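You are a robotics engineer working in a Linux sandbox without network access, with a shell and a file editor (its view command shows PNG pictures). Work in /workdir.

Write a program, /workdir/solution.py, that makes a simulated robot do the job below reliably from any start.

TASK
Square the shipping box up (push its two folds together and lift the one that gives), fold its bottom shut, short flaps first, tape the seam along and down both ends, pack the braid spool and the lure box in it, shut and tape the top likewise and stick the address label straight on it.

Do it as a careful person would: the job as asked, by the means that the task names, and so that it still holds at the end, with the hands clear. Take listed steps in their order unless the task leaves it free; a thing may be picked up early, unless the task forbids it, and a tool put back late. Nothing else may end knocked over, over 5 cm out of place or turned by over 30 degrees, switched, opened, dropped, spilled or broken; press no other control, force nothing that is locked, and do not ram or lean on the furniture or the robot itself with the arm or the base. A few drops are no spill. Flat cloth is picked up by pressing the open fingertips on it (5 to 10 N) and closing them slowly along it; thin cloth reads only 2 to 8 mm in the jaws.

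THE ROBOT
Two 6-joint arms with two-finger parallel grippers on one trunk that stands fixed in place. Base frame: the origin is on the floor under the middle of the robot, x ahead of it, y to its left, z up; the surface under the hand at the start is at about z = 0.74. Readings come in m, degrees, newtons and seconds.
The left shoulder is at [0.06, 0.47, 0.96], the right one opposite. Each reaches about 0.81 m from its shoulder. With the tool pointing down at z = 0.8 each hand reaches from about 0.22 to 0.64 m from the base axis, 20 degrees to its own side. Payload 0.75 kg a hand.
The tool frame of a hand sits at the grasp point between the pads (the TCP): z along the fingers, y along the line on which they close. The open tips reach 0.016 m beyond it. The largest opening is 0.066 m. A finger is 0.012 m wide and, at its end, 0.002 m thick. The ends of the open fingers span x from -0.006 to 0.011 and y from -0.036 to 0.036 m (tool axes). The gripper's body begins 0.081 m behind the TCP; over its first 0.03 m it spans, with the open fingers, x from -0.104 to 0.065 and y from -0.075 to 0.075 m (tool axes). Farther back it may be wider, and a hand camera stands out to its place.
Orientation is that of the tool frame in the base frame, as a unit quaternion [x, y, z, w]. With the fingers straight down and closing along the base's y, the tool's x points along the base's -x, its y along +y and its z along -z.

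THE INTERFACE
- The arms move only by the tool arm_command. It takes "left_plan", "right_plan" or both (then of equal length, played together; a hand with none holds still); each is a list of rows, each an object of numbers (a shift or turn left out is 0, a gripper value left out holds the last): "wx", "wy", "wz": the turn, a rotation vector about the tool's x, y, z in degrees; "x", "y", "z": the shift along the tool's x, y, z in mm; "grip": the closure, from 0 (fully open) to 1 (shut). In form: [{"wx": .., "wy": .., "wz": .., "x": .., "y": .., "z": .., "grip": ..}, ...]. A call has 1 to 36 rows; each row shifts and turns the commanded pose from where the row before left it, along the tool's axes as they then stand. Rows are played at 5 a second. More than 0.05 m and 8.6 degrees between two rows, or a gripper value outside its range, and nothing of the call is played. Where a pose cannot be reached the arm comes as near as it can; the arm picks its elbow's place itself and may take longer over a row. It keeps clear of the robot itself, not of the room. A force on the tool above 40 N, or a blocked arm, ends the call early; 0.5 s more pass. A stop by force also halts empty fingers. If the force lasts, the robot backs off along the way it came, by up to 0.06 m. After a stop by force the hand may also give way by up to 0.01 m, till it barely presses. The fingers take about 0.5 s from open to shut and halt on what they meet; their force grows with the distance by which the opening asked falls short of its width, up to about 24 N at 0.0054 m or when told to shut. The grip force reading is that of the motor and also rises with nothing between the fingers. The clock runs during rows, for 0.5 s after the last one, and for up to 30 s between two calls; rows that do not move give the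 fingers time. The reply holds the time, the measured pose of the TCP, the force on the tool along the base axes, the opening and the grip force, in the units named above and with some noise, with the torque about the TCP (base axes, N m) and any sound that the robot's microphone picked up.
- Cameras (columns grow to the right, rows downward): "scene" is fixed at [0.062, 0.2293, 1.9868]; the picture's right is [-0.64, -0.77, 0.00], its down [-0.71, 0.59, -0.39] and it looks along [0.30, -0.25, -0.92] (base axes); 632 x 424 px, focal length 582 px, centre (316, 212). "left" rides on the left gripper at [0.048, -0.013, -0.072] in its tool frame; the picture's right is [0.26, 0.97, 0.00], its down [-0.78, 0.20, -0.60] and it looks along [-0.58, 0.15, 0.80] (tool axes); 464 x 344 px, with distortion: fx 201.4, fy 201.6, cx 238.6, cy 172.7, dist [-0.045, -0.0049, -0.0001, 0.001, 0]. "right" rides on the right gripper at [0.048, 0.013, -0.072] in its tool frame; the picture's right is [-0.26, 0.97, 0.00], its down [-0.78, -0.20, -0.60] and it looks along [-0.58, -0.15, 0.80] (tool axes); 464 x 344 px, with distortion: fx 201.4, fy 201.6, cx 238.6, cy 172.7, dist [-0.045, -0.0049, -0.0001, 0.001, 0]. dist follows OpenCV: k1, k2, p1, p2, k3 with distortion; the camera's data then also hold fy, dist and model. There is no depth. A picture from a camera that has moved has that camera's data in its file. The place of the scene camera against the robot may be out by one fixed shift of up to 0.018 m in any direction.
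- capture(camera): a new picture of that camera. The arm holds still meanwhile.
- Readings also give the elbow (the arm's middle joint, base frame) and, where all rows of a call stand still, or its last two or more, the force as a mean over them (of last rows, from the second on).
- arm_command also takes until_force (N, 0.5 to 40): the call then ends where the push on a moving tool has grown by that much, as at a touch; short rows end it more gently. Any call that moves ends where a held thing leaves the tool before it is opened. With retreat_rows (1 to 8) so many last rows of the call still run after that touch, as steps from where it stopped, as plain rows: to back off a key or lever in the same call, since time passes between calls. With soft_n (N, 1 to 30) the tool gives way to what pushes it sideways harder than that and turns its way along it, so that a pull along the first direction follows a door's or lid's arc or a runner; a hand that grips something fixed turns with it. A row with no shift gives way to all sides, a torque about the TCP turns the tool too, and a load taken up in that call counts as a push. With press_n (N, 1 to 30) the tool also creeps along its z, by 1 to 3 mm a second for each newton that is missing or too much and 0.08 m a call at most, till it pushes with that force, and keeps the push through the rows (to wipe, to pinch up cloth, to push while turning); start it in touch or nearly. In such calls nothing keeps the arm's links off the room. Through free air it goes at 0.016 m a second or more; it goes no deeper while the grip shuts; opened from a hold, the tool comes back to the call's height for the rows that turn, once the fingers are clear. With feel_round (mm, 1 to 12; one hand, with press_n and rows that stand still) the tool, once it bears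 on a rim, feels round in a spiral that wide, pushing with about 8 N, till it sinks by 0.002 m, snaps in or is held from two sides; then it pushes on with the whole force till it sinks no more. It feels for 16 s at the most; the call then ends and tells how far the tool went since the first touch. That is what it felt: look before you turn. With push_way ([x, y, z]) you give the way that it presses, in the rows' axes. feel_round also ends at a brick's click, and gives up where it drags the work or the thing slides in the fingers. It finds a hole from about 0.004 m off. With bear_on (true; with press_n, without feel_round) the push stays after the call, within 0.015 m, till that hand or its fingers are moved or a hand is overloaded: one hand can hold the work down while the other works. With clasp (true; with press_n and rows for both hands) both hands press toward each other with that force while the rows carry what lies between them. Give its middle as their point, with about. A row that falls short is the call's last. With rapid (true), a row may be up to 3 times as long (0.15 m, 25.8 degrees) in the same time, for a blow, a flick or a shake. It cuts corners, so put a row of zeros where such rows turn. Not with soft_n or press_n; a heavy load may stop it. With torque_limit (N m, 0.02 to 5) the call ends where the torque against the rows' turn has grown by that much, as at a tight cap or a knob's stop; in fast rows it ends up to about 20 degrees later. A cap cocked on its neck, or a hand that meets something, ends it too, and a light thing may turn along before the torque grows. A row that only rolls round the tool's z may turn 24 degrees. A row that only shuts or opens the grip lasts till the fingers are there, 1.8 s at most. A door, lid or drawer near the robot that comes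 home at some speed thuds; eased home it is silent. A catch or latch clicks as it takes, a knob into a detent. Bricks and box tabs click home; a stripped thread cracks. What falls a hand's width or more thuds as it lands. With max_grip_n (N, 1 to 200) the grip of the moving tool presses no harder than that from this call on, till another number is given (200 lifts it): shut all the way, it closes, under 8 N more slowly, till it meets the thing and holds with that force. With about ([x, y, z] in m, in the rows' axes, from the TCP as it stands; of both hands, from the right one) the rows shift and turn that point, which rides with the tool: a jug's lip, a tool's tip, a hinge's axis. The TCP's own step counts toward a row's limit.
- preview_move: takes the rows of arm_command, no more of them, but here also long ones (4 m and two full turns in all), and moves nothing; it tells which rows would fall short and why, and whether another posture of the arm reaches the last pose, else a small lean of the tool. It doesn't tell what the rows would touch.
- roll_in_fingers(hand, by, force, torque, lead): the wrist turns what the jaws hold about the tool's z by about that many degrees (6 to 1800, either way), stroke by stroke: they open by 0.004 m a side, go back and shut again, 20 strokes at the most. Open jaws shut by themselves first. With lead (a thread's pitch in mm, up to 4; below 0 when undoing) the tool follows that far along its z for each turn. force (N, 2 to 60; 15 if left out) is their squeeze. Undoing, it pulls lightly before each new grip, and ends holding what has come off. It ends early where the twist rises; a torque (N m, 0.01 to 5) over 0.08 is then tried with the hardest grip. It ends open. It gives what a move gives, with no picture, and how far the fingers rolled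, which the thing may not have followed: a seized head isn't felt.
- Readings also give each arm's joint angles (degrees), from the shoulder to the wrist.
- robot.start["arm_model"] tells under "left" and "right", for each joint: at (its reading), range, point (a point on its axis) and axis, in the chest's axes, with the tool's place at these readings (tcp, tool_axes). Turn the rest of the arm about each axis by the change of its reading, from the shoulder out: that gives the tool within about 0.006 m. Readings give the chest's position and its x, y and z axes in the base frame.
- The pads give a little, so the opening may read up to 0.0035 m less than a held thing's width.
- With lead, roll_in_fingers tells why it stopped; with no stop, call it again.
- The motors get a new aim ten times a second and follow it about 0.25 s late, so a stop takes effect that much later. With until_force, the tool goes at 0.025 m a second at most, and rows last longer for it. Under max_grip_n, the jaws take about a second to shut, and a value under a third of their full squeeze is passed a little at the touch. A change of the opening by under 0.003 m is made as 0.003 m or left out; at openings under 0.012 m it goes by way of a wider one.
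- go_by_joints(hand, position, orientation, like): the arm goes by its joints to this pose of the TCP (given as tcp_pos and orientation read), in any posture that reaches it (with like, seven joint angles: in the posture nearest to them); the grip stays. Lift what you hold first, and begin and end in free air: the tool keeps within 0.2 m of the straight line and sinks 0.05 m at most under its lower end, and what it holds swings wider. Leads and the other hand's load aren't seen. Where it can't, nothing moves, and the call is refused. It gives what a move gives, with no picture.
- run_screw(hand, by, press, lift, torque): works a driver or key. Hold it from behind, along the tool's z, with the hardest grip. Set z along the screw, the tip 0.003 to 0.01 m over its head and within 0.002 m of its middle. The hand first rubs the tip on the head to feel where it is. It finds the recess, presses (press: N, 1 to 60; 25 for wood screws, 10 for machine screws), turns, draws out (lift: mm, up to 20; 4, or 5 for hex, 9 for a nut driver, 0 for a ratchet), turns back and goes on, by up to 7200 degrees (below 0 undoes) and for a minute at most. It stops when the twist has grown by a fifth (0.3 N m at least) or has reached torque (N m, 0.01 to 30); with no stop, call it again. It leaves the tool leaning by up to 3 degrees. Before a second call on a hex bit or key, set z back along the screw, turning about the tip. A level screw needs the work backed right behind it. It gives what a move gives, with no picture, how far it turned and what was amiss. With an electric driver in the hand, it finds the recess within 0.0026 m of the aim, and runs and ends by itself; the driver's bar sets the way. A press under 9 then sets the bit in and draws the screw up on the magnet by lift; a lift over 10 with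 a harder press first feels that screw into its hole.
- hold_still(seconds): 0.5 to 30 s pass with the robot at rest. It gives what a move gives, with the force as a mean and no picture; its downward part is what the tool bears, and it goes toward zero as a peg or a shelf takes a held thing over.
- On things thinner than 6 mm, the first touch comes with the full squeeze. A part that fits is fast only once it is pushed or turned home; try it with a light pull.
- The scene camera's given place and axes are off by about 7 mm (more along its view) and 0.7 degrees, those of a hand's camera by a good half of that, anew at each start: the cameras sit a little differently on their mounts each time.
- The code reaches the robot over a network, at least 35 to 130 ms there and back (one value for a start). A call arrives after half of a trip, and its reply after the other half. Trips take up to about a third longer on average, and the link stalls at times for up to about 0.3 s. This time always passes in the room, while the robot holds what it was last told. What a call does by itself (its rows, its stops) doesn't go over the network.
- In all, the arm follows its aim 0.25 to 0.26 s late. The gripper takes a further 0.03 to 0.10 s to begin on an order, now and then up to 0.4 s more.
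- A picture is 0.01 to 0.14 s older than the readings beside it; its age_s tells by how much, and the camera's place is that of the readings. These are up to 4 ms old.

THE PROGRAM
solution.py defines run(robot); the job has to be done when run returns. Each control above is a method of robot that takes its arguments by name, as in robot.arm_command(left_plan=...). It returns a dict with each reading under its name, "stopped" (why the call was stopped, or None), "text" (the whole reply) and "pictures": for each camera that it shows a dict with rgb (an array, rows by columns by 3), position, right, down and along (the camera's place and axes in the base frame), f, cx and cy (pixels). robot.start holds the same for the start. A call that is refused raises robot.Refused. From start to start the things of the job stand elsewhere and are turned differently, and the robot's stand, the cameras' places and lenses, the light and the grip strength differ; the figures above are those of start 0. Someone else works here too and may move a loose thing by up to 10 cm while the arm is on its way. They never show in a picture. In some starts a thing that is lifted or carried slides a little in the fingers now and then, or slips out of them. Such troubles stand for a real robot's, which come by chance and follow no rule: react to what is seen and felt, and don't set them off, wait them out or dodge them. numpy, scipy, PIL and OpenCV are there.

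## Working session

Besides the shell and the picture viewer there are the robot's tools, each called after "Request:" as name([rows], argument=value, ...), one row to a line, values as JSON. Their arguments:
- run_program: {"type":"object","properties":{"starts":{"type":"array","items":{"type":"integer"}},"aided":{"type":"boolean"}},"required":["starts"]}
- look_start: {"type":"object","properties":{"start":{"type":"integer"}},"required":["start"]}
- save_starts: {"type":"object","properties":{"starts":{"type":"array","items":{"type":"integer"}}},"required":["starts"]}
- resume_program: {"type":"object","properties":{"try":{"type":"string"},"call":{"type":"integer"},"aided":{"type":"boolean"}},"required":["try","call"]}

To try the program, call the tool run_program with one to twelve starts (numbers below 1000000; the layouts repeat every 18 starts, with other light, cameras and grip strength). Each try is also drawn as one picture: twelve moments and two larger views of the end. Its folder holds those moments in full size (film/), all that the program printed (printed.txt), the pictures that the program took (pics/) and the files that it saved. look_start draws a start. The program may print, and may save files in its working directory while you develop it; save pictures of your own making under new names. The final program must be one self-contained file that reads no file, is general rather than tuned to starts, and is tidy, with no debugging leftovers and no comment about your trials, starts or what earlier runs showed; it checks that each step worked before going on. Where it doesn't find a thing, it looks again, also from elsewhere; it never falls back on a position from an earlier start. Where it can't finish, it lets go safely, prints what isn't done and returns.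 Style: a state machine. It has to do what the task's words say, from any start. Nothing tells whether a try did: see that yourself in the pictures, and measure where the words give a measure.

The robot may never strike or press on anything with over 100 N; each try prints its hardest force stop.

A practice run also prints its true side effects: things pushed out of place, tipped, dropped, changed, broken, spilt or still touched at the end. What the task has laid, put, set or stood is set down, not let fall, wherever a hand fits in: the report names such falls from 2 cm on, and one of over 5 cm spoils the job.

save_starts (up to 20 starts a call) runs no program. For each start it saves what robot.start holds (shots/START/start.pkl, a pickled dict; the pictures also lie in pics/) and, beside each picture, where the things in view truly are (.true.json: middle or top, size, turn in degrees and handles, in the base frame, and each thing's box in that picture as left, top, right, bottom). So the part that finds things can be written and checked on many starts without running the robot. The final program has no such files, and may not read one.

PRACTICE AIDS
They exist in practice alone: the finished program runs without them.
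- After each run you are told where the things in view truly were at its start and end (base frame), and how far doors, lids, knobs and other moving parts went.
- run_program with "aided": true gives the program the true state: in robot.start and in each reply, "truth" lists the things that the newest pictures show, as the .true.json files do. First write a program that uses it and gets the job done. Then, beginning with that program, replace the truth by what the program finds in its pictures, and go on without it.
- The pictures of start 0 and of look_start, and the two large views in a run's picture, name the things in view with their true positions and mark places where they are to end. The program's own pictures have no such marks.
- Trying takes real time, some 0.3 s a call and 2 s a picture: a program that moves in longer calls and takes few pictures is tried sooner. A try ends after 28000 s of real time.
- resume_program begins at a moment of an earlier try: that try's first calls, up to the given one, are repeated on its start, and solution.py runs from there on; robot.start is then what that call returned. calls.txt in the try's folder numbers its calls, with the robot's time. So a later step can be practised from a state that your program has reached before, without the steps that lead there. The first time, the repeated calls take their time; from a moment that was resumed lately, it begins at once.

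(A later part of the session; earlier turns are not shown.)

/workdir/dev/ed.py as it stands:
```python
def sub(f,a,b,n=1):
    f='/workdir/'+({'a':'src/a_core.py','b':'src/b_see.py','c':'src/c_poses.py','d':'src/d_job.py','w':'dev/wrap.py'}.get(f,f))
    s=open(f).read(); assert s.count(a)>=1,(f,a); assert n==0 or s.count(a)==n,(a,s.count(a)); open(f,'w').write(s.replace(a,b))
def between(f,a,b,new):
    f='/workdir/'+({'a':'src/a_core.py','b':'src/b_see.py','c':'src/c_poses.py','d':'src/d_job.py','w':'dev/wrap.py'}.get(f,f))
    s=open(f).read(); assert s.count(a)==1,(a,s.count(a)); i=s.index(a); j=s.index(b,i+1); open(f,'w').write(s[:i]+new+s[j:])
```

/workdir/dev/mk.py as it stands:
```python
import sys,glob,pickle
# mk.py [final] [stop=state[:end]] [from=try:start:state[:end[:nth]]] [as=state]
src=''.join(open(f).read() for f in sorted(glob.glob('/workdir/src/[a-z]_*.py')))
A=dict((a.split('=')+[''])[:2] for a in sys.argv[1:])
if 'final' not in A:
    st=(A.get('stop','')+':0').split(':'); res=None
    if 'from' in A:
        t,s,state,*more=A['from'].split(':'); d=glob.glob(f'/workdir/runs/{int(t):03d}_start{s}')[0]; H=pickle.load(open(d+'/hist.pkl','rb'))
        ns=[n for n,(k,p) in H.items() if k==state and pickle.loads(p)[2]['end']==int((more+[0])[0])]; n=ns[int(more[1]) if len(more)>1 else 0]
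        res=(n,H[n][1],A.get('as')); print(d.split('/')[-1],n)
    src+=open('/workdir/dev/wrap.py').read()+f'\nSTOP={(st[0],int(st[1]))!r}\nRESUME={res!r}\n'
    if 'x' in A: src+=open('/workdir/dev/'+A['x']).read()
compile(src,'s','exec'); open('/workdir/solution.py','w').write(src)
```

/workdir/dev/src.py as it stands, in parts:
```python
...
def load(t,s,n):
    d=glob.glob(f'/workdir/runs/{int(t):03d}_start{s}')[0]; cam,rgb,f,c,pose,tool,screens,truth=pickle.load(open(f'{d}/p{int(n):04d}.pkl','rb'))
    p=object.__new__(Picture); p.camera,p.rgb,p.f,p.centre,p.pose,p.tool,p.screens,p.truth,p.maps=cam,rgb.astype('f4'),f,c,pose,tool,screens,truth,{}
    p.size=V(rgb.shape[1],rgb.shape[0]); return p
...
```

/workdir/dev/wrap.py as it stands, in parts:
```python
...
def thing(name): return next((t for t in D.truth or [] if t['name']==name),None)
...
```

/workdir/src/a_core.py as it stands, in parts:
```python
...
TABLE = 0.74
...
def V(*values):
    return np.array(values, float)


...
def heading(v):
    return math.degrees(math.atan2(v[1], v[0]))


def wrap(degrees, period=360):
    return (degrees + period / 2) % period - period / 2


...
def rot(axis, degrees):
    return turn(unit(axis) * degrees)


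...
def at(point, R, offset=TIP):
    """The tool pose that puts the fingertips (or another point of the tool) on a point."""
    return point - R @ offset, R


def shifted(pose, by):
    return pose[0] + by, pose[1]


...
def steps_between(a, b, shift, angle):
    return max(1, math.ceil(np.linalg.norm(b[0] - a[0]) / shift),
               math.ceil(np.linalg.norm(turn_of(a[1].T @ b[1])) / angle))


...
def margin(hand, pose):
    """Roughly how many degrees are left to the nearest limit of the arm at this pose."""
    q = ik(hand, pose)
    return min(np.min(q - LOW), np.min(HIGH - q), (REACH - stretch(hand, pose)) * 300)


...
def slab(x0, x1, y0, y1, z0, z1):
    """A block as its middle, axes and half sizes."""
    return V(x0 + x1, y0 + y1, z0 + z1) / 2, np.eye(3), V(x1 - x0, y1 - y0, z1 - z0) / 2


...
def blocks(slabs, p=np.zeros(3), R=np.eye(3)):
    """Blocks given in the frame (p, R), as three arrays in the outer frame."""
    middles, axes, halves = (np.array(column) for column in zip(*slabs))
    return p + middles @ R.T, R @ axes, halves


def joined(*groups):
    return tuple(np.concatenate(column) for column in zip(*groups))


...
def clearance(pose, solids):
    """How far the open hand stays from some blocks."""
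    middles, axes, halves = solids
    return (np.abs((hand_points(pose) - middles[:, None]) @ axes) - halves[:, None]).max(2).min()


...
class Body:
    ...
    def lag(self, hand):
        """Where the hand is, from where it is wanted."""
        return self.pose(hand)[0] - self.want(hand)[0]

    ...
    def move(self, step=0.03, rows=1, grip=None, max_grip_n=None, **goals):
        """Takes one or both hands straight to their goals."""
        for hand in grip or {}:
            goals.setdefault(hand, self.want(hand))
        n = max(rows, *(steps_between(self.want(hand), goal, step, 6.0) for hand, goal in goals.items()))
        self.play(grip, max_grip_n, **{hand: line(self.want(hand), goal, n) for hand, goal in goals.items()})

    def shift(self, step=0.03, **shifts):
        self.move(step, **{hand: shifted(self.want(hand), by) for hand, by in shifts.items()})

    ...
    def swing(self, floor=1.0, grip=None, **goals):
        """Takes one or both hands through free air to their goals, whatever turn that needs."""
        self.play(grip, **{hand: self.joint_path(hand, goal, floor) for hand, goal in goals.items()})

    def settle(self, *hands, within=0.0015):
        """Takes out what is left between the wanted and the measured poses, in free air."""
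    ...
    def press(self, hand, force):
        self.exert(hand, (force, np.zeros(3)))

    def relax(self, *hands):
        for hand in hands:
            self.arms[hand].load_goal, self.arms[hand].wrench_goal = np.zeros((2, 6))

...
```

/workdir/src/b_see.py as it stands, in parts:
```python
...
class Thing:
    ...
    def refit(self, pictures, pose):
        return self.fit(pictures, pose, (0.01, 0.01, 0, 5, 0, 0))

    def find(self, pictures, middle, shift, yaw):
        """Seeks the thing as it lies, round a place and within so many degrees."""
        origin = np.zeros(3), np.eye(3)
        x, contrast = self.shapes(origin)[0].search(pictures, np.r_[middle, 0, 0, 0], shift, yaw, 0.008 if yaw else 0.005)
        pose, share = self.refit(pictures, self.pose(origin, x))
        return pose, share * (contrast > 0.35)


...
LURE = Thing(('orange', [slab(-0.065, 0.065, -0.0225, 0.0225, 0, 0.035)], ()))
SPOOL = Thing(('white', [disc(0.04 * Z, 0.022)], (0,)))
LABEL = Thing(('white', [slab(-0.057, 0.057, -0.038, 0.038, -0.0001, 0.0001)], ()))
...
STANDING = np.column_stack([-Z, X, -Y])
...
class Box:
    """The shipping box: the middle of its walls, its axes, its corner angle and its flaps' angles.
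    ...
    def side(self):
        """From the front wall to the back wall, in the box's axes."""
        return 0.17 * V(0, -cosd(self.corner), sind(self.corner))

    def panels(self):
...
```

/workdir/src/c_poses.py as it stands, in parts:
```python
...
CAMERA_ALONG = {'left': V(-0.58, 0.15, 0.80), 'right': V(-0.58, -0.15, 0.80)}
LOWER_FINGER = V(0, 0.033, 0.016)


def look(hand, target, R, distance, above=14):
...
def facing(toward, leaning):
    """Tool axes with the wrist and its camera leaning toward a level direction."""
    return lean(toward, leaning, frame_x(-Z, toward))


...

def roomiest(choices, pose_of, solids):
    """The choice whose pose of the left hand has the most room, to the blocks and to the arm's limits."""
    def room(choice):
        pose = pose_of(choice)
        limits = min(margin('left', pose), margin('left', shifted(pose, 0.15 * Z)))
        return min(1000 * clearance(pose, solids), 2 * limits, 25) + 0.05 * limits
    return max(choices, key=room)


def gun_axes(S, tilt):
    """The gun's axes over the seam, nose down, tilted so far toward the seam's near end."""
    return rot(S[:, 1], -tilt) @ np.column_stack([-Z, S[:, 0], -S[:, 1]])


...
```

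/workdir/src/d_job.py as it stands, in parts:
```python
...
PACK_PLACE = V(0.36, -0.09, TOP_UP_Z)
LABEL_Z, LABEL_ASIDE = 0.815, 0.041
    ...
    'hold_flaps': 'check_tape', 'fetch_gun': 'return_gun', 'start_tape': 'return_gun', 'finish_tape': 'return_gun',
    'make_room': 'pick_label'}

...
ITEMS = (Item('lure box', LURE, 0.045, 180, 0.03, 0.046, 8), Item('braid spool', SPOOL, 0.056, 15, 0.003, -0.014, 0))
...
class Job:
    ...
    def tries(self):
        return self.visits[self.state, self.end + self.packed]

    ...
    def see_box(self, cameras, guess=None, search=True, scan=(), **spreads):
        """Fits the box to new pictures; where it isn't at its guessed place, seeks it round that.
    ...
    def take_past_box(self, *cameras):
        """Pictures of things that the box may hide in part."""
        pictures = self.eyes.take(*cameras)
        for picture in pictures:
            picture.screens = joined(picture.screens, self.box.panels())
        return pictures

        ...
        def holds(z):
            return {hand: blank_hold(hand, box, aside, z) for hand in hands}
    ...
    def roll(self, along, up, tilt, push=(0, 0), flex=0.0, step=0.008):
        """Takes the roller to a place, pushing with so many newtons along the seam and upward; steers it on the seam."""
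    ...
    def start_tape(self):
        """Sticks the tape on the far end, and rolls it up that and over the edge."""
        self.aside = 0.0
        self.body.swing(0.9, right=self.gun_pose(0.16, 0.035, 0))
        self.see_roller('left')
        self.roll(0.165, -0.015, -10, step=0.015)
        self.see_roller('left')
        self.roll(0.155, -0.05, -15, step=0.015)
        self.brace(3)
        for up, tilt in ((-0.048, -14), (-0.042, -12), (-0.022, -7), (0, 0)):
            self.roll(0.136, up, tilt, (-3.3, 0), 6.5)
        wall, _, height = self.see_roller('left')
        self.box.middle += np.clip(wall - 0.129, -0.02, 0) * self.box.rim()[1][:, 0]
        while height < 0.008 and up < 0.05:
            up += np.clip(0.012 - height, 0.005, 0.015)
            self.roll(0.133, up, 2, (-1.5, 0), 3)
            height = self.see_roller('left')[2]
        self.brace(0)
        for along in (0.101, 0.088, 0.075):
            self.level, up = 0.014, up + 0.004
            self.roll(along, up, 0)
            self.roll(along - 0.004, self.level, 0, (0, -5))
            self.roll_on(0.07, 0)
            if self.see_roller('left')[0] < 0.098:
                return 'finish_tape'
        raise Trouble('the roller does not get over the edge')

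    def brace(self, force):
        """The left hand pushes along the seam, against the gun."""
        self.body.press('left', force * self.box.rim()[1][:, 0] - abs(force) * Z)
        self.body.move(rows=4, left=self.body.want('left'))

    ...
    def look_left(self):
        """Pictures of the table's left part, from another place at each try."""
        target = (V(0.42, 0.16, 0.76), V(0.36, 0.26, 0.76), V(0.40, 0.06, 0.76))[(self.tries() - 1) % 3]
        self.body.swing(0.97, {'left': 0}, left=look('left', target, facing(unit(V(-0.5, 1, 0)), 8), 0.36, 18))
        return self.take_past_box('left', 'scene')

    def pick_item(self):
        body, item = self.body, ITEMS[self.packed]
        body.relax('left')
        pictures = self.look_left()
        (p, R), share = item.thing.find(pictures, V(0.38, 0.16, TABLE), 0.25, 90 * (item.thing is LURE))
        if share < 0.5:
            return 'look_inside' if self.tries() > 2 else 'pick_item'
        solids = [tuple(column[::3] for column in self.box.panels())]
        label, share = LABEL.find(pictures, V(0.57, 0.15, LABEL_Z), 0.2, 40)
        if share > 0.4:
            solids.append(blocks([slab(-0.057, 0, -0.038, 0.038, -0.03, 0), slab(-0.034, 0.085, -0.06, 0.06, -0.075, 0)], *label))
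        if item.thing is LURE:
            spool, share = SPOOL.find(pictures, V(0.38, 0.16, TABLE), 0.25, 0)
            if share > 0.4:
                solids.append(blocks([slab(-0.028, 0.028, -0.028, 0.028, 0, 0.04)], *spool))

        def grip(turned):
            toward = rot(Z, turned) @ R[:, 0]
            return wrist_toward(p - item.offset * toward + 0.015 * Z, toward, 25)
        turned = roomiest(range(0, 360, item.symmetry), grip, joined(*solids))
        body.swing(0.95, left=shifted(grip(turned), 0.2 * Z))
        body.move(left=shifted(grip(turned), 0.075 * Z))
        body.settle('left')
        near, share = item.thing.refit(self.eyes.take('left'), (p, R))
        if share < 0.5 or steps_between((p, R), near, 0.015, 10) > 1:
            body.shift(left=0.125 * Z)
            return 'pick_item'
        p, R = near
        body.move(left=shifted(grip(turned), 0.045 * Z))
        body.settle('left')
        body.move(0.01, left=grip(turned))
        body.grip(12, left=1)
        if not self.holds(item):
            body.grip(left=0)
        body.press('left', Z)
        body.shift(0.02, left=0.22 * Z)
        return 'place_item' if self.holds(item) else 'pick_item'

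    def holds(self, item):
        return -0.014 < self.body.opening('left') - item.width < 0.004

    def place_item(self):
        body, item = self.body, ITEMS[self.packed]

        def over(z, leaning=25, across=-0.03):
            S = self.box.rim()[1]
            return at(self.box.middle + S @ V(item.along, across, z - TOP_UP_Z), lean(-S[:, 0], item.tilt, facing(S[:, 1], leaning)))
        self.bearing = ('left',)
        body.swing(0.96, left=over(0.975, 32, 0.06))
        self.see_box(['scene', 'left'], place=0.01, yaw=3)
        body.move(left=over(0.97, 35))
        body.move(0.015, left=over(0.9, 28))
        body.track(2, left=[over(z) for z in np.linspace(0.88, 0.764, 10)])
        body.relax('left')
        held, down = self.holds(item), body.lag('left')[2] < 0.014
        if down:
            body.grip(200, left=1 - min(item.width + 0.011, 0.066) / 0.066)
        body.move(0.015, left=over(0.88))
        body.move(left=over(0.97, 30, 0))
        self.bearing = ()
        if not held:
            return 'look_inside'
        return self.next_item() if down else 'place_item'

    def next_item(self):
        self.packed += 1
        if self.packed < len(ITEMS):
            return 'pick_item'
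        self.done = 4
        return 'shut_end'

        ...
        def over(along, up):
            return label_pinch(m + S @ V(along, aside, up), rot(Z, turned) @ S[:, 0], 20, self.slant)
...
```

```bash
cd /workdir && dev/R 99 25 255 300 | head -50; grep -n "trunk\|robot" runs/099_start25/log.txt | head -3 | cut -c1-400; dev/R 99 26 372 402
```

```text
      seen 368 -87 793 y-0 c93 [1 1 3 -0 90 90 90 90]
      TAPE missing -60 0 False
#256 |r 300 -522 1082 e 0 -2 2 || 369 -86 792 y-0 c92 [0 0 1 -0 90 ? ? 90]
== pick_item end 1
#257 |l 360 246 1021 e 0 2 4 || 369 -86 792 y-0 c92 [0 0 1 -0 90 ? ? ?]
      thing 247 197 740 89
      thing 516 138 815 -1
      thing 391 171 740 0
#260 |l 248 174 974 e 1 0 5 || 369 -86 792 y-0 c92 [0 0 1 -0 90 90 ? 90]
#261 |l 245 174 846 e -2 0 1 || 369 -86 793 y-0 c92 [0 0 ? -0 90 90 90 90]
#262 |l 249 174 844 e 2 1 -1
#263 |l 248 174 848 e 1 0 3
      thing 246 198 740 90
#265 |l 247 178 814 e 1 3 0 || 369 -86 793 y-0 c92 [0 ? ? -0 90 90 90 90]
#266 |l 245 174 814 e -2 -1 -1
#267 |l 246 173 817 e 0 -2 2 || 369 -86 793 y-0 c92 [0 0 ? -0 90 90 90 90]
#268 |l 248 174 779 e 2 -1 10 || 369 -86 793 y-0 c92 [0 ? ? -0 90 90 90 90]
 ["left hand out of reach, approached as far as the arm can: row 5 (row 5: the arm would meet the robot's body; short by 0.01 m and 0.0 degrees)"]
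   TROUBLE in pick_item
== recover end 1
#269 |l 252 186 929 e 4 0 2 |r 302 -524 1228 e 2 -4 -2 LIMr 3 || 369 -86 792 y-0 c92 [0 0 1 -0 90 90 ? 90]
#270 |l 254 186 930 e 2 -1 1
#271 |r 304 -525 1229 e 2 -1 0
== pick_item end 1
#272 |l 300 343 1017 e 0 0 -1 || 
      thing 246 197 740 -90
      thing 516 138 815 0
      thing 391 171 740 0
#275 |l 246 172 968 e 0 -2 -2 || 369 -86 792 y-0 c92 [0 0 1 -0 90 90 90 90]
#276 |l 245 172 842 e -1 -2 -2 || 369 -86 793 y-0 c92 [0 0 ? -0 90 90 90 90]
#277 |l 246 174 843 e 0 0 -1
      thing 247 198 740 -90
#279 |l 249 175 816 e 3 0 1
#280 |l 248 175 815 e 1 0 0
#281 |l 247 175 779 e 0 0 10 || 369 -86 793 y-0 c92 [0 ? ? -0 90 90 90 90]
 ["left hand out of reach, approached as far as the arm can: row 5 (row 5: the arm would meet the robot's body; short by 0.009 m and 0.0 degrees)"]
   TROUBLE in pick_item
== recover end 1
#282 |l 250 187 925 e 4 -1 -1 |r 293 -525 1397 e 133 -31 18 LIMr -41 || 369 -86 792 y-0 c92 [0 0 1 -0 90 90 90 90]
#283 |l 250 187 926 e 0 0 0
#284 |r 288 -524 1402 e -4 1 4 LIMr -1
== pick_item end 1
#285 |l 341 144 1015 e 0 1 -2
      thing 248 196 740 90
      thing 516 140 815 1
      thing 391 172 740 0
#288 |l 247 171 970 e -1 -1 1
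#289 |l 248 171 845 e 1 -2 0
#290 |l 252 173 846 e 4 1 1 || 369 -86 793 y-0 c92 [0 0 ? -0 90 90 90 90]
#291 |l 248 174 844 e 0 1 -1
379:    !! None ["left hand out of reach, approached as far as the arm can: row 5 (row 5: the arm would meet the robot's body; short by 0.01 m and 0.0 degrees)"]
404:    !! None ["left hand out of reach, approached as far as the arm can: row 5 (row 5: the arm would meet the robot's body; short by 0.009 m and 0.0 degrees)"]
431:    !! None ["left hand out of reach, approached as far as the arm can: row 5 (row 5: the arm would meet the robot's body; short by 0.008 m and 0.0 degrees)"]
#372 |l 410 -115 784 e 1 -3 5 w44.0 LIMl 1 L 411 -93 770 y-89 t8
#373 |l 409 -114 780 e 0 -2 1 w56.0 LIMl 1 L 413 -93 765 y-89 t0
#374 |l 405 -105 887 e -3 7 -7 w56.0 LIMl -2 L 413 -92 765 y-89 t0
#375 |l 413 -81 978 e 5 0 -5 w56.0 LIMl -0 || 366 -92 792 y0 c92 [0 0 0 -0 90 90 90 90]
== pick_item end 1
#376 |l 362 243 1015 e 2 0 -2 || 365 -92 792 y0 c92 [0 0 0 -0 90 ? ? ?]
      thing 463 40 740 0
      thing 570 93 815 -1
#379 |l 462 41 970 e 1 -1 1 || 365 -91 792 y0 c92 [0 0 0 -0 90 90 90 ?]
#380 |l 460 41 846 e 0 -1 2 L 413 -93 765 y-89 t0 || 366 -92 792 y0 c92 [2 0 0 -0 90 90 90 90]
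#381 |l 463 44 845 e 2 1 0
#382 |l 461 42 844 e 0 0 -1
      thing 465 38 740 0
#384 |l 463 41 815 e 1 0 0 L 413 -94 765 y-89 t0 || 366 -93 793 y0 c92 [2 0 0 ? 90 90 90 90]
#385 |l 471 33 797 e 9 -8 27 L 417 -101 765 y-88 t0 || 370 -101 794 y1 c92 [-0 0 0 ? 90 90 90 90]
#386 |l 471 29 797 e 9 -12 27 w26.7 B 452 45 760 y98 t0 || 370 -101 793 y1 c92 [2 0 0 ? 90 90 90 90]
    !! stopped in row 1 (left hand): the held thing left the tool; the commanded pose is now the measured one []
   TROUBLE in pick_item
== recover end 1
#387 |l 461 37 954 e 0 -2 11 w0.0 |r 304 -522 1227 e 4 -2 -3 LIMr 3 || 370 -101 792 y1 c92 [2 0 0 -0 90 90 90 ?]
#388 |l 461 36 954 e 0 0 0 w0.0
#389 |r 306 -523 1225 e 2 -1 -1
== pick_item end 1
#390 |l 301 343 1017 e 0 -1 0 B 452 46 760 y99 t0 || 
      thing 451 49 740 0
      thing 571 92 815 0
#393 |l 448 50 972 e 0 -1 2 || 370 -101 792 y1 c92 [2 0 0 -0 90 90 90 ?]
#394 |l 447 50 847 e -1 -1 3 || 370 -101 792 y1 c92 [2 0 0 -0 90 90 90 90]
#395 |l 453 52 847 e 4 0 2
#396 |l 446 51 843 e -2 -1 -2
      thing 453 48 740 0
#398 |l 447 49 814 e -3 -2 0 || 370 -101 793 y1 c92 [2 0 0 ? 90 90 90 90]
#399 |l 452 52 814 e 2 2 -1
#400 |l 447 52 811 e -3 2 -4
#401 |l 448 51 768 e -2 0 -1
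#402 |l 448 51 768 e -2 1 -2 w51.0 B 451 45 760 y99 t0
```

```bash
cd /workdir/dev && cat x2.py | head -40; cat > pk.py <<'E'
from src import *
TRUNK=slab(-0.2,0.19,-0.3,0.3,0,0.838)
def pose(p,R,item,turned,leaning,tilt):
    toward = rot(Z, turned) @ R[:, 0]
    return at(p - item.offset * toward + 0.015 * Z, rot(toward,tilt)@facing(toward, leaning))
P=pose(V(.247,.198,.74),rot(Z,90),ITEMS[0],0,25,0); print(P[0], clearance(shifted(P,0.01*Z),blocks([TRUNK])),clearance(P,blocks([TRUNK])))
box=Box(PACK_PLACE,STANDING,90,[0]*4+[90]*4)
for s in range(18):
    T={}
    for f in glob.glob(f'/workdir/shots/{s}/pics/*.true.json'):
        for t in json.load(open(f))['things']: T[t['name']]=t
    def fr(n,z): return V(*T[n]['centre'][:2],z),rot(Z,T[n]['yaw']+90)
    o=f'{s:2d}'
    for item in ITEMS:
        p,R=fr(item.name,TABLE)
        sol=[blocks([TRUNK]),blocks([slab(-0.057, 0, -0.038, 0.038, -0.03, 0), slab(-0.034, 0.085, -0.06, 0.06, -0.075, 0)], *fr('address label',LABEL_Z))]
        if item.thing is LURE: sol.append(blocks([slab(-0.028, 0.028, -0.028, 0.028, 0, 0.04)], fr('braid spool',TABLE)[0]))
        old=joined(tuple(c[::3] for c in box.panels()),*sol[1:]); new=joined(box.panels(),*sol)
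        t0=roomiest(range(0,360,item.symmetry),lambda t:pose(p,R,item,t,25,0),old)
        def room(c):
            P=pose(p,R,item,*c); lim=min(margin('left',P),margin('left',shifted(P,.15*Z)))
            return min(1000*clearance(P,new),2*lim,14)+0.05*lim-0.3*(c[1]-25+abs(c[2]))
        c=max(itertools.product(range(0,360,item.symmetry),(25,32,39),(0,7,-7,14,-14)),key=room)
        for cc in((t0,25,0),c):
            P=pose(p,R,item,*cc); o+=f" | {wrap(heading(R[:,0])+cc[0]):4.0f} {cc[1]} {cc[2]:3d} c{1000*clearance(P,new):3.0f} m{margin('left',P):3.0f}"
    print(o)
E
python3 pk.py
```

```text
import re
def preview(body,h,poses):
    p,R=body.arms[h].command; rows=[]
    for c in poses:
        rows.append(dict(zip(('x','y','z','wx','wy','wz'),np.r_[R.T@(c[0]-p)*1000,turn_of(R.T@c[1])].tolist()))); p,R=c
    return body.robot.preview_move(**{h+'_plan':rows})['text']
def probe(self):
    body=self.body; body.reset('left',PARK['left']); body.reset('right',clasp('right',V(0.39,-0.115,1.0,-30,0,0,10)))
    for x,y,yaw in ((0.395,-0.115,-38),(0.37,-0.09,-38),(0.35,-0.07,-37),(0.33,-0.06,-42),(0.33,-0.06,-33)):
        low=V(x,y,0.857); keys=np.array([(*low, yaw, 0, 36, 32), (*low, -15, 0, 34, 4), (*low + 0.02 * Z, -15, 0, 30, 0)])
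        log(x,y,yaw,preview(body,'right',[shifted(clasp('right',keys[0],0.03),0.09*Z),clasp('right',keys[0],0.025)]+[clasp('right',k) for a,b in zip(keys,keys[1:]) for k in np.linspace(a,b,9)])[:200])
    body.reset('right',flap_hook(Box((0.47,-0.2,FLAT_Z),FLAT,2),-0.1,0.15))
    for x in (0.466,0.46,0.454,0.448,0.442):
      for y in (-0.205,-0.08):
        b=Box((x,y,FLAT_Z),rot(Z,-6),2); log(x,y,preview(body,'right',[flap_hook(b,-0.1,0.04),flap_hook(b,-0.093,-0.0075)])[:200])
Job.survey=probe
[0.247      0.17476189 0.76950092] -0.009000000000000008 -0.009000000000000008
 0 |    3 25   0 c 23 m 33 |    3 25   0 c 23 m 33 |  123 25   0 c 11 m 36 |  138 25   0 c 15 m 36
 1 | -158 25   0 c 63 m 42 | -158 25   0 c 63 m 42 |  148 25   0 c 25 m 39 |  148 25   0 c 25 m 39
 2 | -176 25   0 c -1 m 46 |    4 25   0 c 32 m 28 |  158 25   0 c 30 m 38 |  143 25   0 c 24 m 39
 3 | -174 25   0 c  0 m 33 |    6 25 -14 c 14 m 25 |  130 25   0 c 45 m 39 |  130 25   0 c 45 m 39
 4 |   70 25   0 c 48 m 39 |   70 25   0 c 48 m 39 |  127 25   0 c 30 m 34 |  127 25   0 c 30 m 34
 5 |   57 25   0 c 33 m 36 |   57 25   0 c 33 m 36 |  108 25   0 c -0 m 29 |  123 25   0 c 11 m 30
 6 |  161 25   0 c 22 m 33 |  161 25   0 c 22 m 33 |  174 25   0 c  4 m 47 |   84 25   0 c 43 m 47
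 7 | -180 25   0 c -4 m 46 |    0 25   0 c 29 m 26 |  141 25   0 c 44 m 43 |  141 25   0 c 44 m 43
 8 |   79 25   0 c 34 m 35 |   79 25   0 c 34 m 35 |  130 25   0 c  2 m 23 |  130 32  -7 c 12 m 25
 9 |  158 25   0 c 24 m 36 |  158 25   0 c 24 m 36 |  139 25   0 c 78 m 44 |  139 25   0 c 78 m 44
10 |  -94 25   0 c 23 m 22 |   86 25   0 c 21 m 35 |  136 25   0 c 55 m 47 |  136 25   0 c 55 m 47
11 |  179 25   0 c 50 m 42 |  179 25   0 c 50 m 42 |  149 25   0 c 34 m 32 |  149 25   0 c 34 m 32
12 |  173 25   0 c 33 m 25 |  173 25   0 c 33 m 25 |  130 25   0 c  8 m 34 |  145 25   0 c 14 m 33
13 |  165 25   0 c 40 m 42 |  165 25   0 c 40 m 42 |  138 25   0 c 35 m 34 |  138 25   0 c 35 m 34
14 | -177 25   0 c 37 m 35 | -177 25   0 c 37 m 35 |  146 25   0 c 70 m 34 |  146 25   0 c 70 m 34
15 | -180 25   0 c 68 m 43 | -180 25   0 c 68 m 43 |  154 25   0 c 76 m 35 |  154 25   0 c 76 m 35
16 |  160 25   0 c 40 m 44 |  160 25   0 c 40 m 44 |  142 25   0 c 36 m 39 |  142 25   0 c 36 m 39
17 |   56 25   0 c 41 m 34 |   56 25   0 c 41 m 34 |  131 25   0 c 40 m 33 |  131 25   0 c 40 m 33
```

```bash
cd /workdir/dev && sed -i "s/rot(Z,T\[n\]\['yaw'\]+90)/rot(Z,T[n]['yaw']+90*(n!='lure box'))/" pk.py && python3 pk.py | cut -c1-56
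```

```text
[0.247      0.17476189 0.76950092] -0.009000000000000008
 0 |  -87 25   0 c 21 m 16 |   93 25   0 c 17 m 43 |  12
 1 |  112 25   0 c 77 m 40 |  112 25   0 c 77 m 40 |  14
 2 |   94 25   0 c -2 m 42 |   94 25  14 c 15 m 47 |  15
 3 |   96 25   0 c -0 m 38 |   96 39   0 c 15 m 38 |  13
 4 |  160 25   0 c 58 m 44 |  160 25   0 c 58 m 44 |  12
 5 |  147 25   0 c 31 m 42 |  147 25   0 c 31 m 42 |  10
 6 |   71 25   0 c 34 m 29 |   71 25   0 c 34 m 29 |  17
 7 |   90 25   0 c -7 m 42 |   90 25  14 c  9 m 46 |  14
 8 |  169 25   0 c 50 m 36 |  169 25   0 c 50 m 36 |  13
 9 |   68 25   0 c 35 m 45 |   68 25   0 c 35 m 45 |  13
10 |  176 25   0 c 25 m 35 |  176 25   0 c 25 m 35 |  13
11 |   89 25   0 c 58 m 43 |   89 25   0 c 58 m 43 |  14
12 |   83 25   0 c  5 m 20 |   83 25 -14 c 14 m 26 |  13
13 |   75 25   0 c 35 m 40 |   75 25   0 c 35 m 40 |  13
14 |  -87 25   0 c 24 m 23 |   93 25   0 c 22 m 37 |  14
15 |   90 25   0 c 59 m 43 |   90 25   0 c 59 m 43 |  15
16 |   70 25   0 c 35 m 41 |   70 25   0 c 35 m 41 |  14
17 |  146 25   0 c 38 m 42 |  146 25   0 c 38 m 42 |  13
```

```bash
cd /workdir && python3 - <<'E'
import sys; sys.path.insert(0,'dev')
from ed import *
between('c','def roomiest(','def gun_axes','''def item_grip(place, offset, turned, leaning, tilt):
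    """The left hand on an item, so far from its middle; it leans so much more than it must, and tilts to one side."""
    toward = rot(Z, turned) @ place[1][:, 0]
    return at(place[0] - offset * toward + 0.015 * Z, rot(toward, tilt) @ facing(toward, 25 + leaning))


def roomiest(place, offset, symmetry, solids, enough):
    """The angles of the grip on an item that has the most room, to the blocks and to the arm's limits."""
    def room(angles):
        pose = item_grip(place, offset, *angles)
        free = 1000 * clearance(pose, solids)
        limits = min(margin('left', pose), margin('left', shifted(pose, 0.15 * Z)))
        return min(free, 2 * limits, enough) + 0.1 * min(free, 25) + 0.05 * limits - 0.025 * (angles[1] ** 2 + angles[2] ** 2)
    return max(itertools.product(range(0, 360, symmetry), (0, 7, 14), range(-21, 22, 7)), key=room)


''')
sub('c',"LOWER_FINGER = V(0, 0.033, 0.016)\n","LOWER_FINGER = V(0, 0.033, 0.016)\nTRUNK = slab(-0.2, 0.19, -0.3, 0.3, 0, 0.838)\n")
between('d','    def pick_item(self):','    def holds(self, item)','''    def pick_item(self):
        body, item = self.body, ITEMS[self.packed]
        body.relax('left')
        pictures = self.look_left()
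        place, share = item.thing.find(pictures, V(0.38, 0.16, TABLE), 0.25, 90 * (item.thing is LURE))
        if share < 0.5:
            return 'look_inside' if self.tries() > 2 else 'pick_item'
        solids = [self.box.panels(), blocks([TRUNK])]
        label, share = LABEL.find(pictures, V(0.57, 0.15, LABEL_Z), 0.2, 40)
        if share > 0.4:
            solids.append(blocks([slab(-0.057, 0, -0.038, 0.038, -0.03, 0), slab(-0.034, 0.085, -0.06, 0.06, -0.075, 0)], *label))
        if item.thing is LURE:
            spool, share = SPOOL.find(pictures, V(0.38, 0.16, TABLE), 0.25, 0)
            if share > 0.4:
                solids.append(blocks([slab(-0.028, 0.028, -0.028, 0.028, 0, 0.04)], *spool))
        angles = roomiest(place, item.offset, item.symmetry, joined(*solids), 5 + 5 * self.tries())
        grip = item_grip(place, item.offset, *angles)
        body.swing(0.95, left=shifted(grip, 0.2 * Z))
        body.move(left=shifted(grip, 0.075 * Z))
        body.settle('left')
        near, share = item.thing.refit(self.take_past_box('left'), place)
        if share < 0.5 or steps_between(place, near, 0.015, 10) > 1:
            body.shift(left=0.125 * Z)
            return 'pick_item'
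        self.picked = item_grip(near, item.offset, *angles)
        body.move(left=shifted(self.picked, 0.045 * Z))
        body.settle('left')
        body.move(0.01, left=self.picked)
        if body.lag('left')[2] < 0.014:
            body.grip(12, left=1)
        if not self.holds(item):
            body.grip(left=0)
        body.press('left', Z)
        body.shift(0.02, left=0.22 * Z)
        return 'place_item' if self.holds(item) else 'place_box'

''')
sub('d',"""        self.see_box(['scene', 'left'], place=0.01, yaw=3)
        body.move(left=over(0.97, 35))
""","""        if not self.see_box(['scene', 'left'], place=0.01, yaw=3).near(Box(PACK_PLACE, STANDING), 0.03, 15):
            return 'put_item_back'
        body.move(left=over(0.97, 35))
""")
sub('d',"""    def next_item(self):
""","""    def put_item_back(self):
        body = self.body
        body.swing(0.96, left=shifted(self.picked, 0.22 * Z))
        body.move(0.015, left=self.picked)
        body.relax('left')
        body.grip(200, left=0)
        self.bearing = ()
        body.shift(left=0.22 * Z)
        return 'place_box'

    def next_item(self):
""")
sub('d',"    'make_room': 'pick_label'}","    'put_item_back': 'place_box', 'make_room': 'pick_label'}")
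E
grep -n "def between" -A8 dev/ed.py; python3 dev/mk.py; dev/W far 99 | head -40
```

```text
4:def between(f,a,b,new):
5-    f='/workdir/'+({'a':'src/a_core.py','b':'src/b_see.py','c':'src/c_poses.py','d':'src/d_job.py','w':'dev/wrap.py'}.get(f,f))
6-    s=open(f).read(); assert s.count(a)==1,(a,s.count(a)); i=s.index(a); j=s.index(b,i+1); open(f,'w').write(s[:i]+new+s[j:])
18#160 -8,-50,f7R -4,-44,f7 -2,-24,f7 -1,-2,f6 121:3,16,f1 111:2,20,f0 111:-1,15,f1SR 84:-1,15,f1R T14 T30
18#252 -4,-49,f6R -3,-47,f7 4,-27,f8R 1,-4,f8R 112:12,15,f1 108:4,19,f1 103:-1,15,f0
18#486 -5,-49,f7R -5,-45,f8 -4,-24,f8R -3,-3,f8R 104:3,19,f1 101:0,21,f0 99:-1,14,f0R
25#160 -6,-45,f3R -4,-42,f4 -2,-22,f3R 1,-2,f3 119:3,15,f1 112:2,18,f1 111:-3,15,f1R 82:-1,15,f1R
26#158 -7,-45,f4R -8,-41,f5 -4,-22,f5R -2,3,f5R 124:2,16,f1 116:-4,21,f1 115:-8,15,f1 89:-6,14,f1R
26#250 -9,-48,f5R -9,-44,f6 -8,-24,f6R -5,-2,f6R 119:4,17,f1 114:-2,21,f1 112:-7,15,f1R 86:-6,14,f1
26#489 -8,-45,f6R -6,-42,f6 -2,-22,f6R 134:1,6,f7R 124:3,13,f2 120:0,20,f1 113:-3,23,f1 110:-7,15,f1 85:-4,14,f1R
26#586 -7,-44,f6R -5,-40,f7 -5,-19,f6R 129:4,8,f6R 114:3,15,f1 107:-3,20,f0 107:-6,15,f1 78:-3,15,f0R
26#683 -7,-42,f5R -7,-41,f6 -2,-21,f7R 130:3,9,f6R 112:1,16,f0 110:-2,18,f1 105:-7,15,f1 82:-3,15,f1R
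26#776 -9,-43,f6R -8,-40,f6 -4,-20,f7R 131:1,8,f7R 114:0,15,f1 107:-5,20,f0 108:-8,15,f1 79:-2,15,f0R
29#216 -16,-48,f5R -16,-46,f6 -11,-23,f6R -11,-1,f5R 115:3,16,f0 108:-7,19,f0 107:-10,15,f0R 81:-8,15,f0R
29#310 -14,-39,f0 -11,-36,f1R -11,-18,f1 131:-8,8,f0R 127:-2,13,f1 122:-6,20,f1 113:-8,18,f1 111:-12,15,f0 84:-8,15,f0RR
29#534 -7,-45,f5R -7,-42,f6 -5,-21,f6R 132:-2,6,f6R 130:-2,11,f2 121:-6,16,f1 112:-4,20,f1 108:-9,16,f0 82:-5,15,f0R
30#168 -9,-52,f7R -6,-47,f6 -2,-25,f6R -4,-4,f6R 120:4,15,f1 114:-2,18,f1 113:-5,15,f1R 87:-3,15,f1R
30#261 -4,-52,f6R -5,-47,f6 2,-25,f6R 2,-4,f6 129:3,11,f2 114:4,16,f1 112:-1,15,f1R 85:-1,15,f1R
30#355 -3,-54,f6R -2,-50,f6 2,-29,f6R 1,-6,f7R 124:7,14,f1 112:2,15,f1 111:1,15,f1R 85:-2,14,f1R
30#584 -5,-52,f7RSR -2,-47,f7SR 2,-26,f7R 2,-5,f7R 113:10,16,f1R 107:1,20,f0 106:-4,15,f1 83:-3,15,f1R
30#676 -5,-48,f5RSRSR 1,-42,f5 2,-23,f5R 3,-1,f5R 120:9,15,f1 111:6,19,f0 111:4,15,f1R 83:4,15,f1R
32#161 -9,-51,f7R -8,-46,f6 -2,-25,f6R -3,-3,f6R 116:4,15,f1 108:-4,19,f1 105:-8,15,f0R 81:-4,15,f1R
32#377 -1,-38,f1R 1,-34,f1R 2,-16,f1 131:6,8,f2R 126:6,13,f1 110:1,15,f0 105:0,15,f0 83:-1,16,f0R
33#158 -18,-40,f1R -12,-35,f1 -11,-18,f1R 132:-10,7,f1R 121:-5,16,f1 111:-11,18,f1 109:-16,15,f1R 83:-10,14,f1R
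33#247 -14,-44,f4R -10,-41,f4 -5,-20,f4R -6,4,f5R 125:-5,13,f1 123:-5,20,f1 115:-7,22,f1 111:-9,15,f1 87:-5,15,f1R
33#341 -13,-46,f5R -12,-44,f5 -7,-24,f7R -4,-2,f6R 114:4,16,f1 108:-3,20,f1 104:-6,15,f1R 79:-3,15,f1R
33#431 -10,-47,f5R -10,-43,f6 -7,-27,f6R -3,-3,f6R 116:3,17,f1 107:-3,20,f1 105:-6,15,f1R 78:-3,15,f1R
33#520 -12,-51,f7R -11,-49,f6 -4,-27,f6R -3,-2,f6R 115:3,16,f1 105:-1,19,f1 104:-6,15,f1R 80:-3,15,f1R
33#611 -14,-47,f5R -10,-40,f5 -5,-22,f6R -6,2,f5R 116:-3,15,f1 108:-5,21,f1 106:-10,15,f1 80:-5,15,f1R
33#701 -12,-48,f6R -11,-44,f6 -4,-22,f6R -7,0,f7R 117:2,17,f1 110:-3,21,f1 106:-8,15,f1R 80:-6,15,f1R
34#160 -4,-45,f5R -5,-43,f6 -1,-23,f5R 132:-1,6,f5R 129:2,11,f3 118:-1,18,f1 114:-3,21,f2 109:-6,15,f1 84:-4,15,f1R
34#376 -6,-47,f6R -4,-44,f7 -2,-23,f7R 0,2,f7R 114:0,16,f1 109:-3,21,f2 109:-7,15,f2 81:-5,15,f1R
35#158 -9,-52,f5R -7,-49,f6 -4,-27,f6R -5,-6,f6R 128:3,12,f4 107:4,16,f2 105:-1,15,f1R 78:-2,15,f1R
35#375 -7,-50,f7RSR -1,-47,f7SR 2,-25,f7 3,-2,f7 133:7,13,f5 117:6,20,f1 113:0,24,f1 112:-5,15,f1SR 85:-3,15,f1R T14 T30
35#471 -4,-48,f7R -3,-45,f7 2,-24,f7R 4,-1,f7R 115:7,15,f1 110:4,19,f2 107:2,15,f1R 80:2,15,f1R
```

```bash
cd /workdir && python3 - <<'E'
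import sys; sys.path.insert(0,'dev')
from ed import *
sub('d',"""        for up, tilt in ((-0.048, -14), (-0.042, -12), (-0.022, -7), (0, 0)):
            self.roll(0.136, up, tilt, (-3.3, 0), 6.5)
""","""        rips = []
        for up, tilt in ((-0.048, -14), (-0.042, -12), (-0.022, -7), (0, 0)):
            self.roll(0.136, up, tilt, (-3.3, 0), 6.5)
            rips.append(self.body.rips)
        if rips[-1] == rips[1] and self.tries() < 4:
            self.roll(0.165, 0, 0)
            self.brace(0)
            return 'start_tape'
""")
E
python3 dev/mk.py
```

```text
(no output)
```

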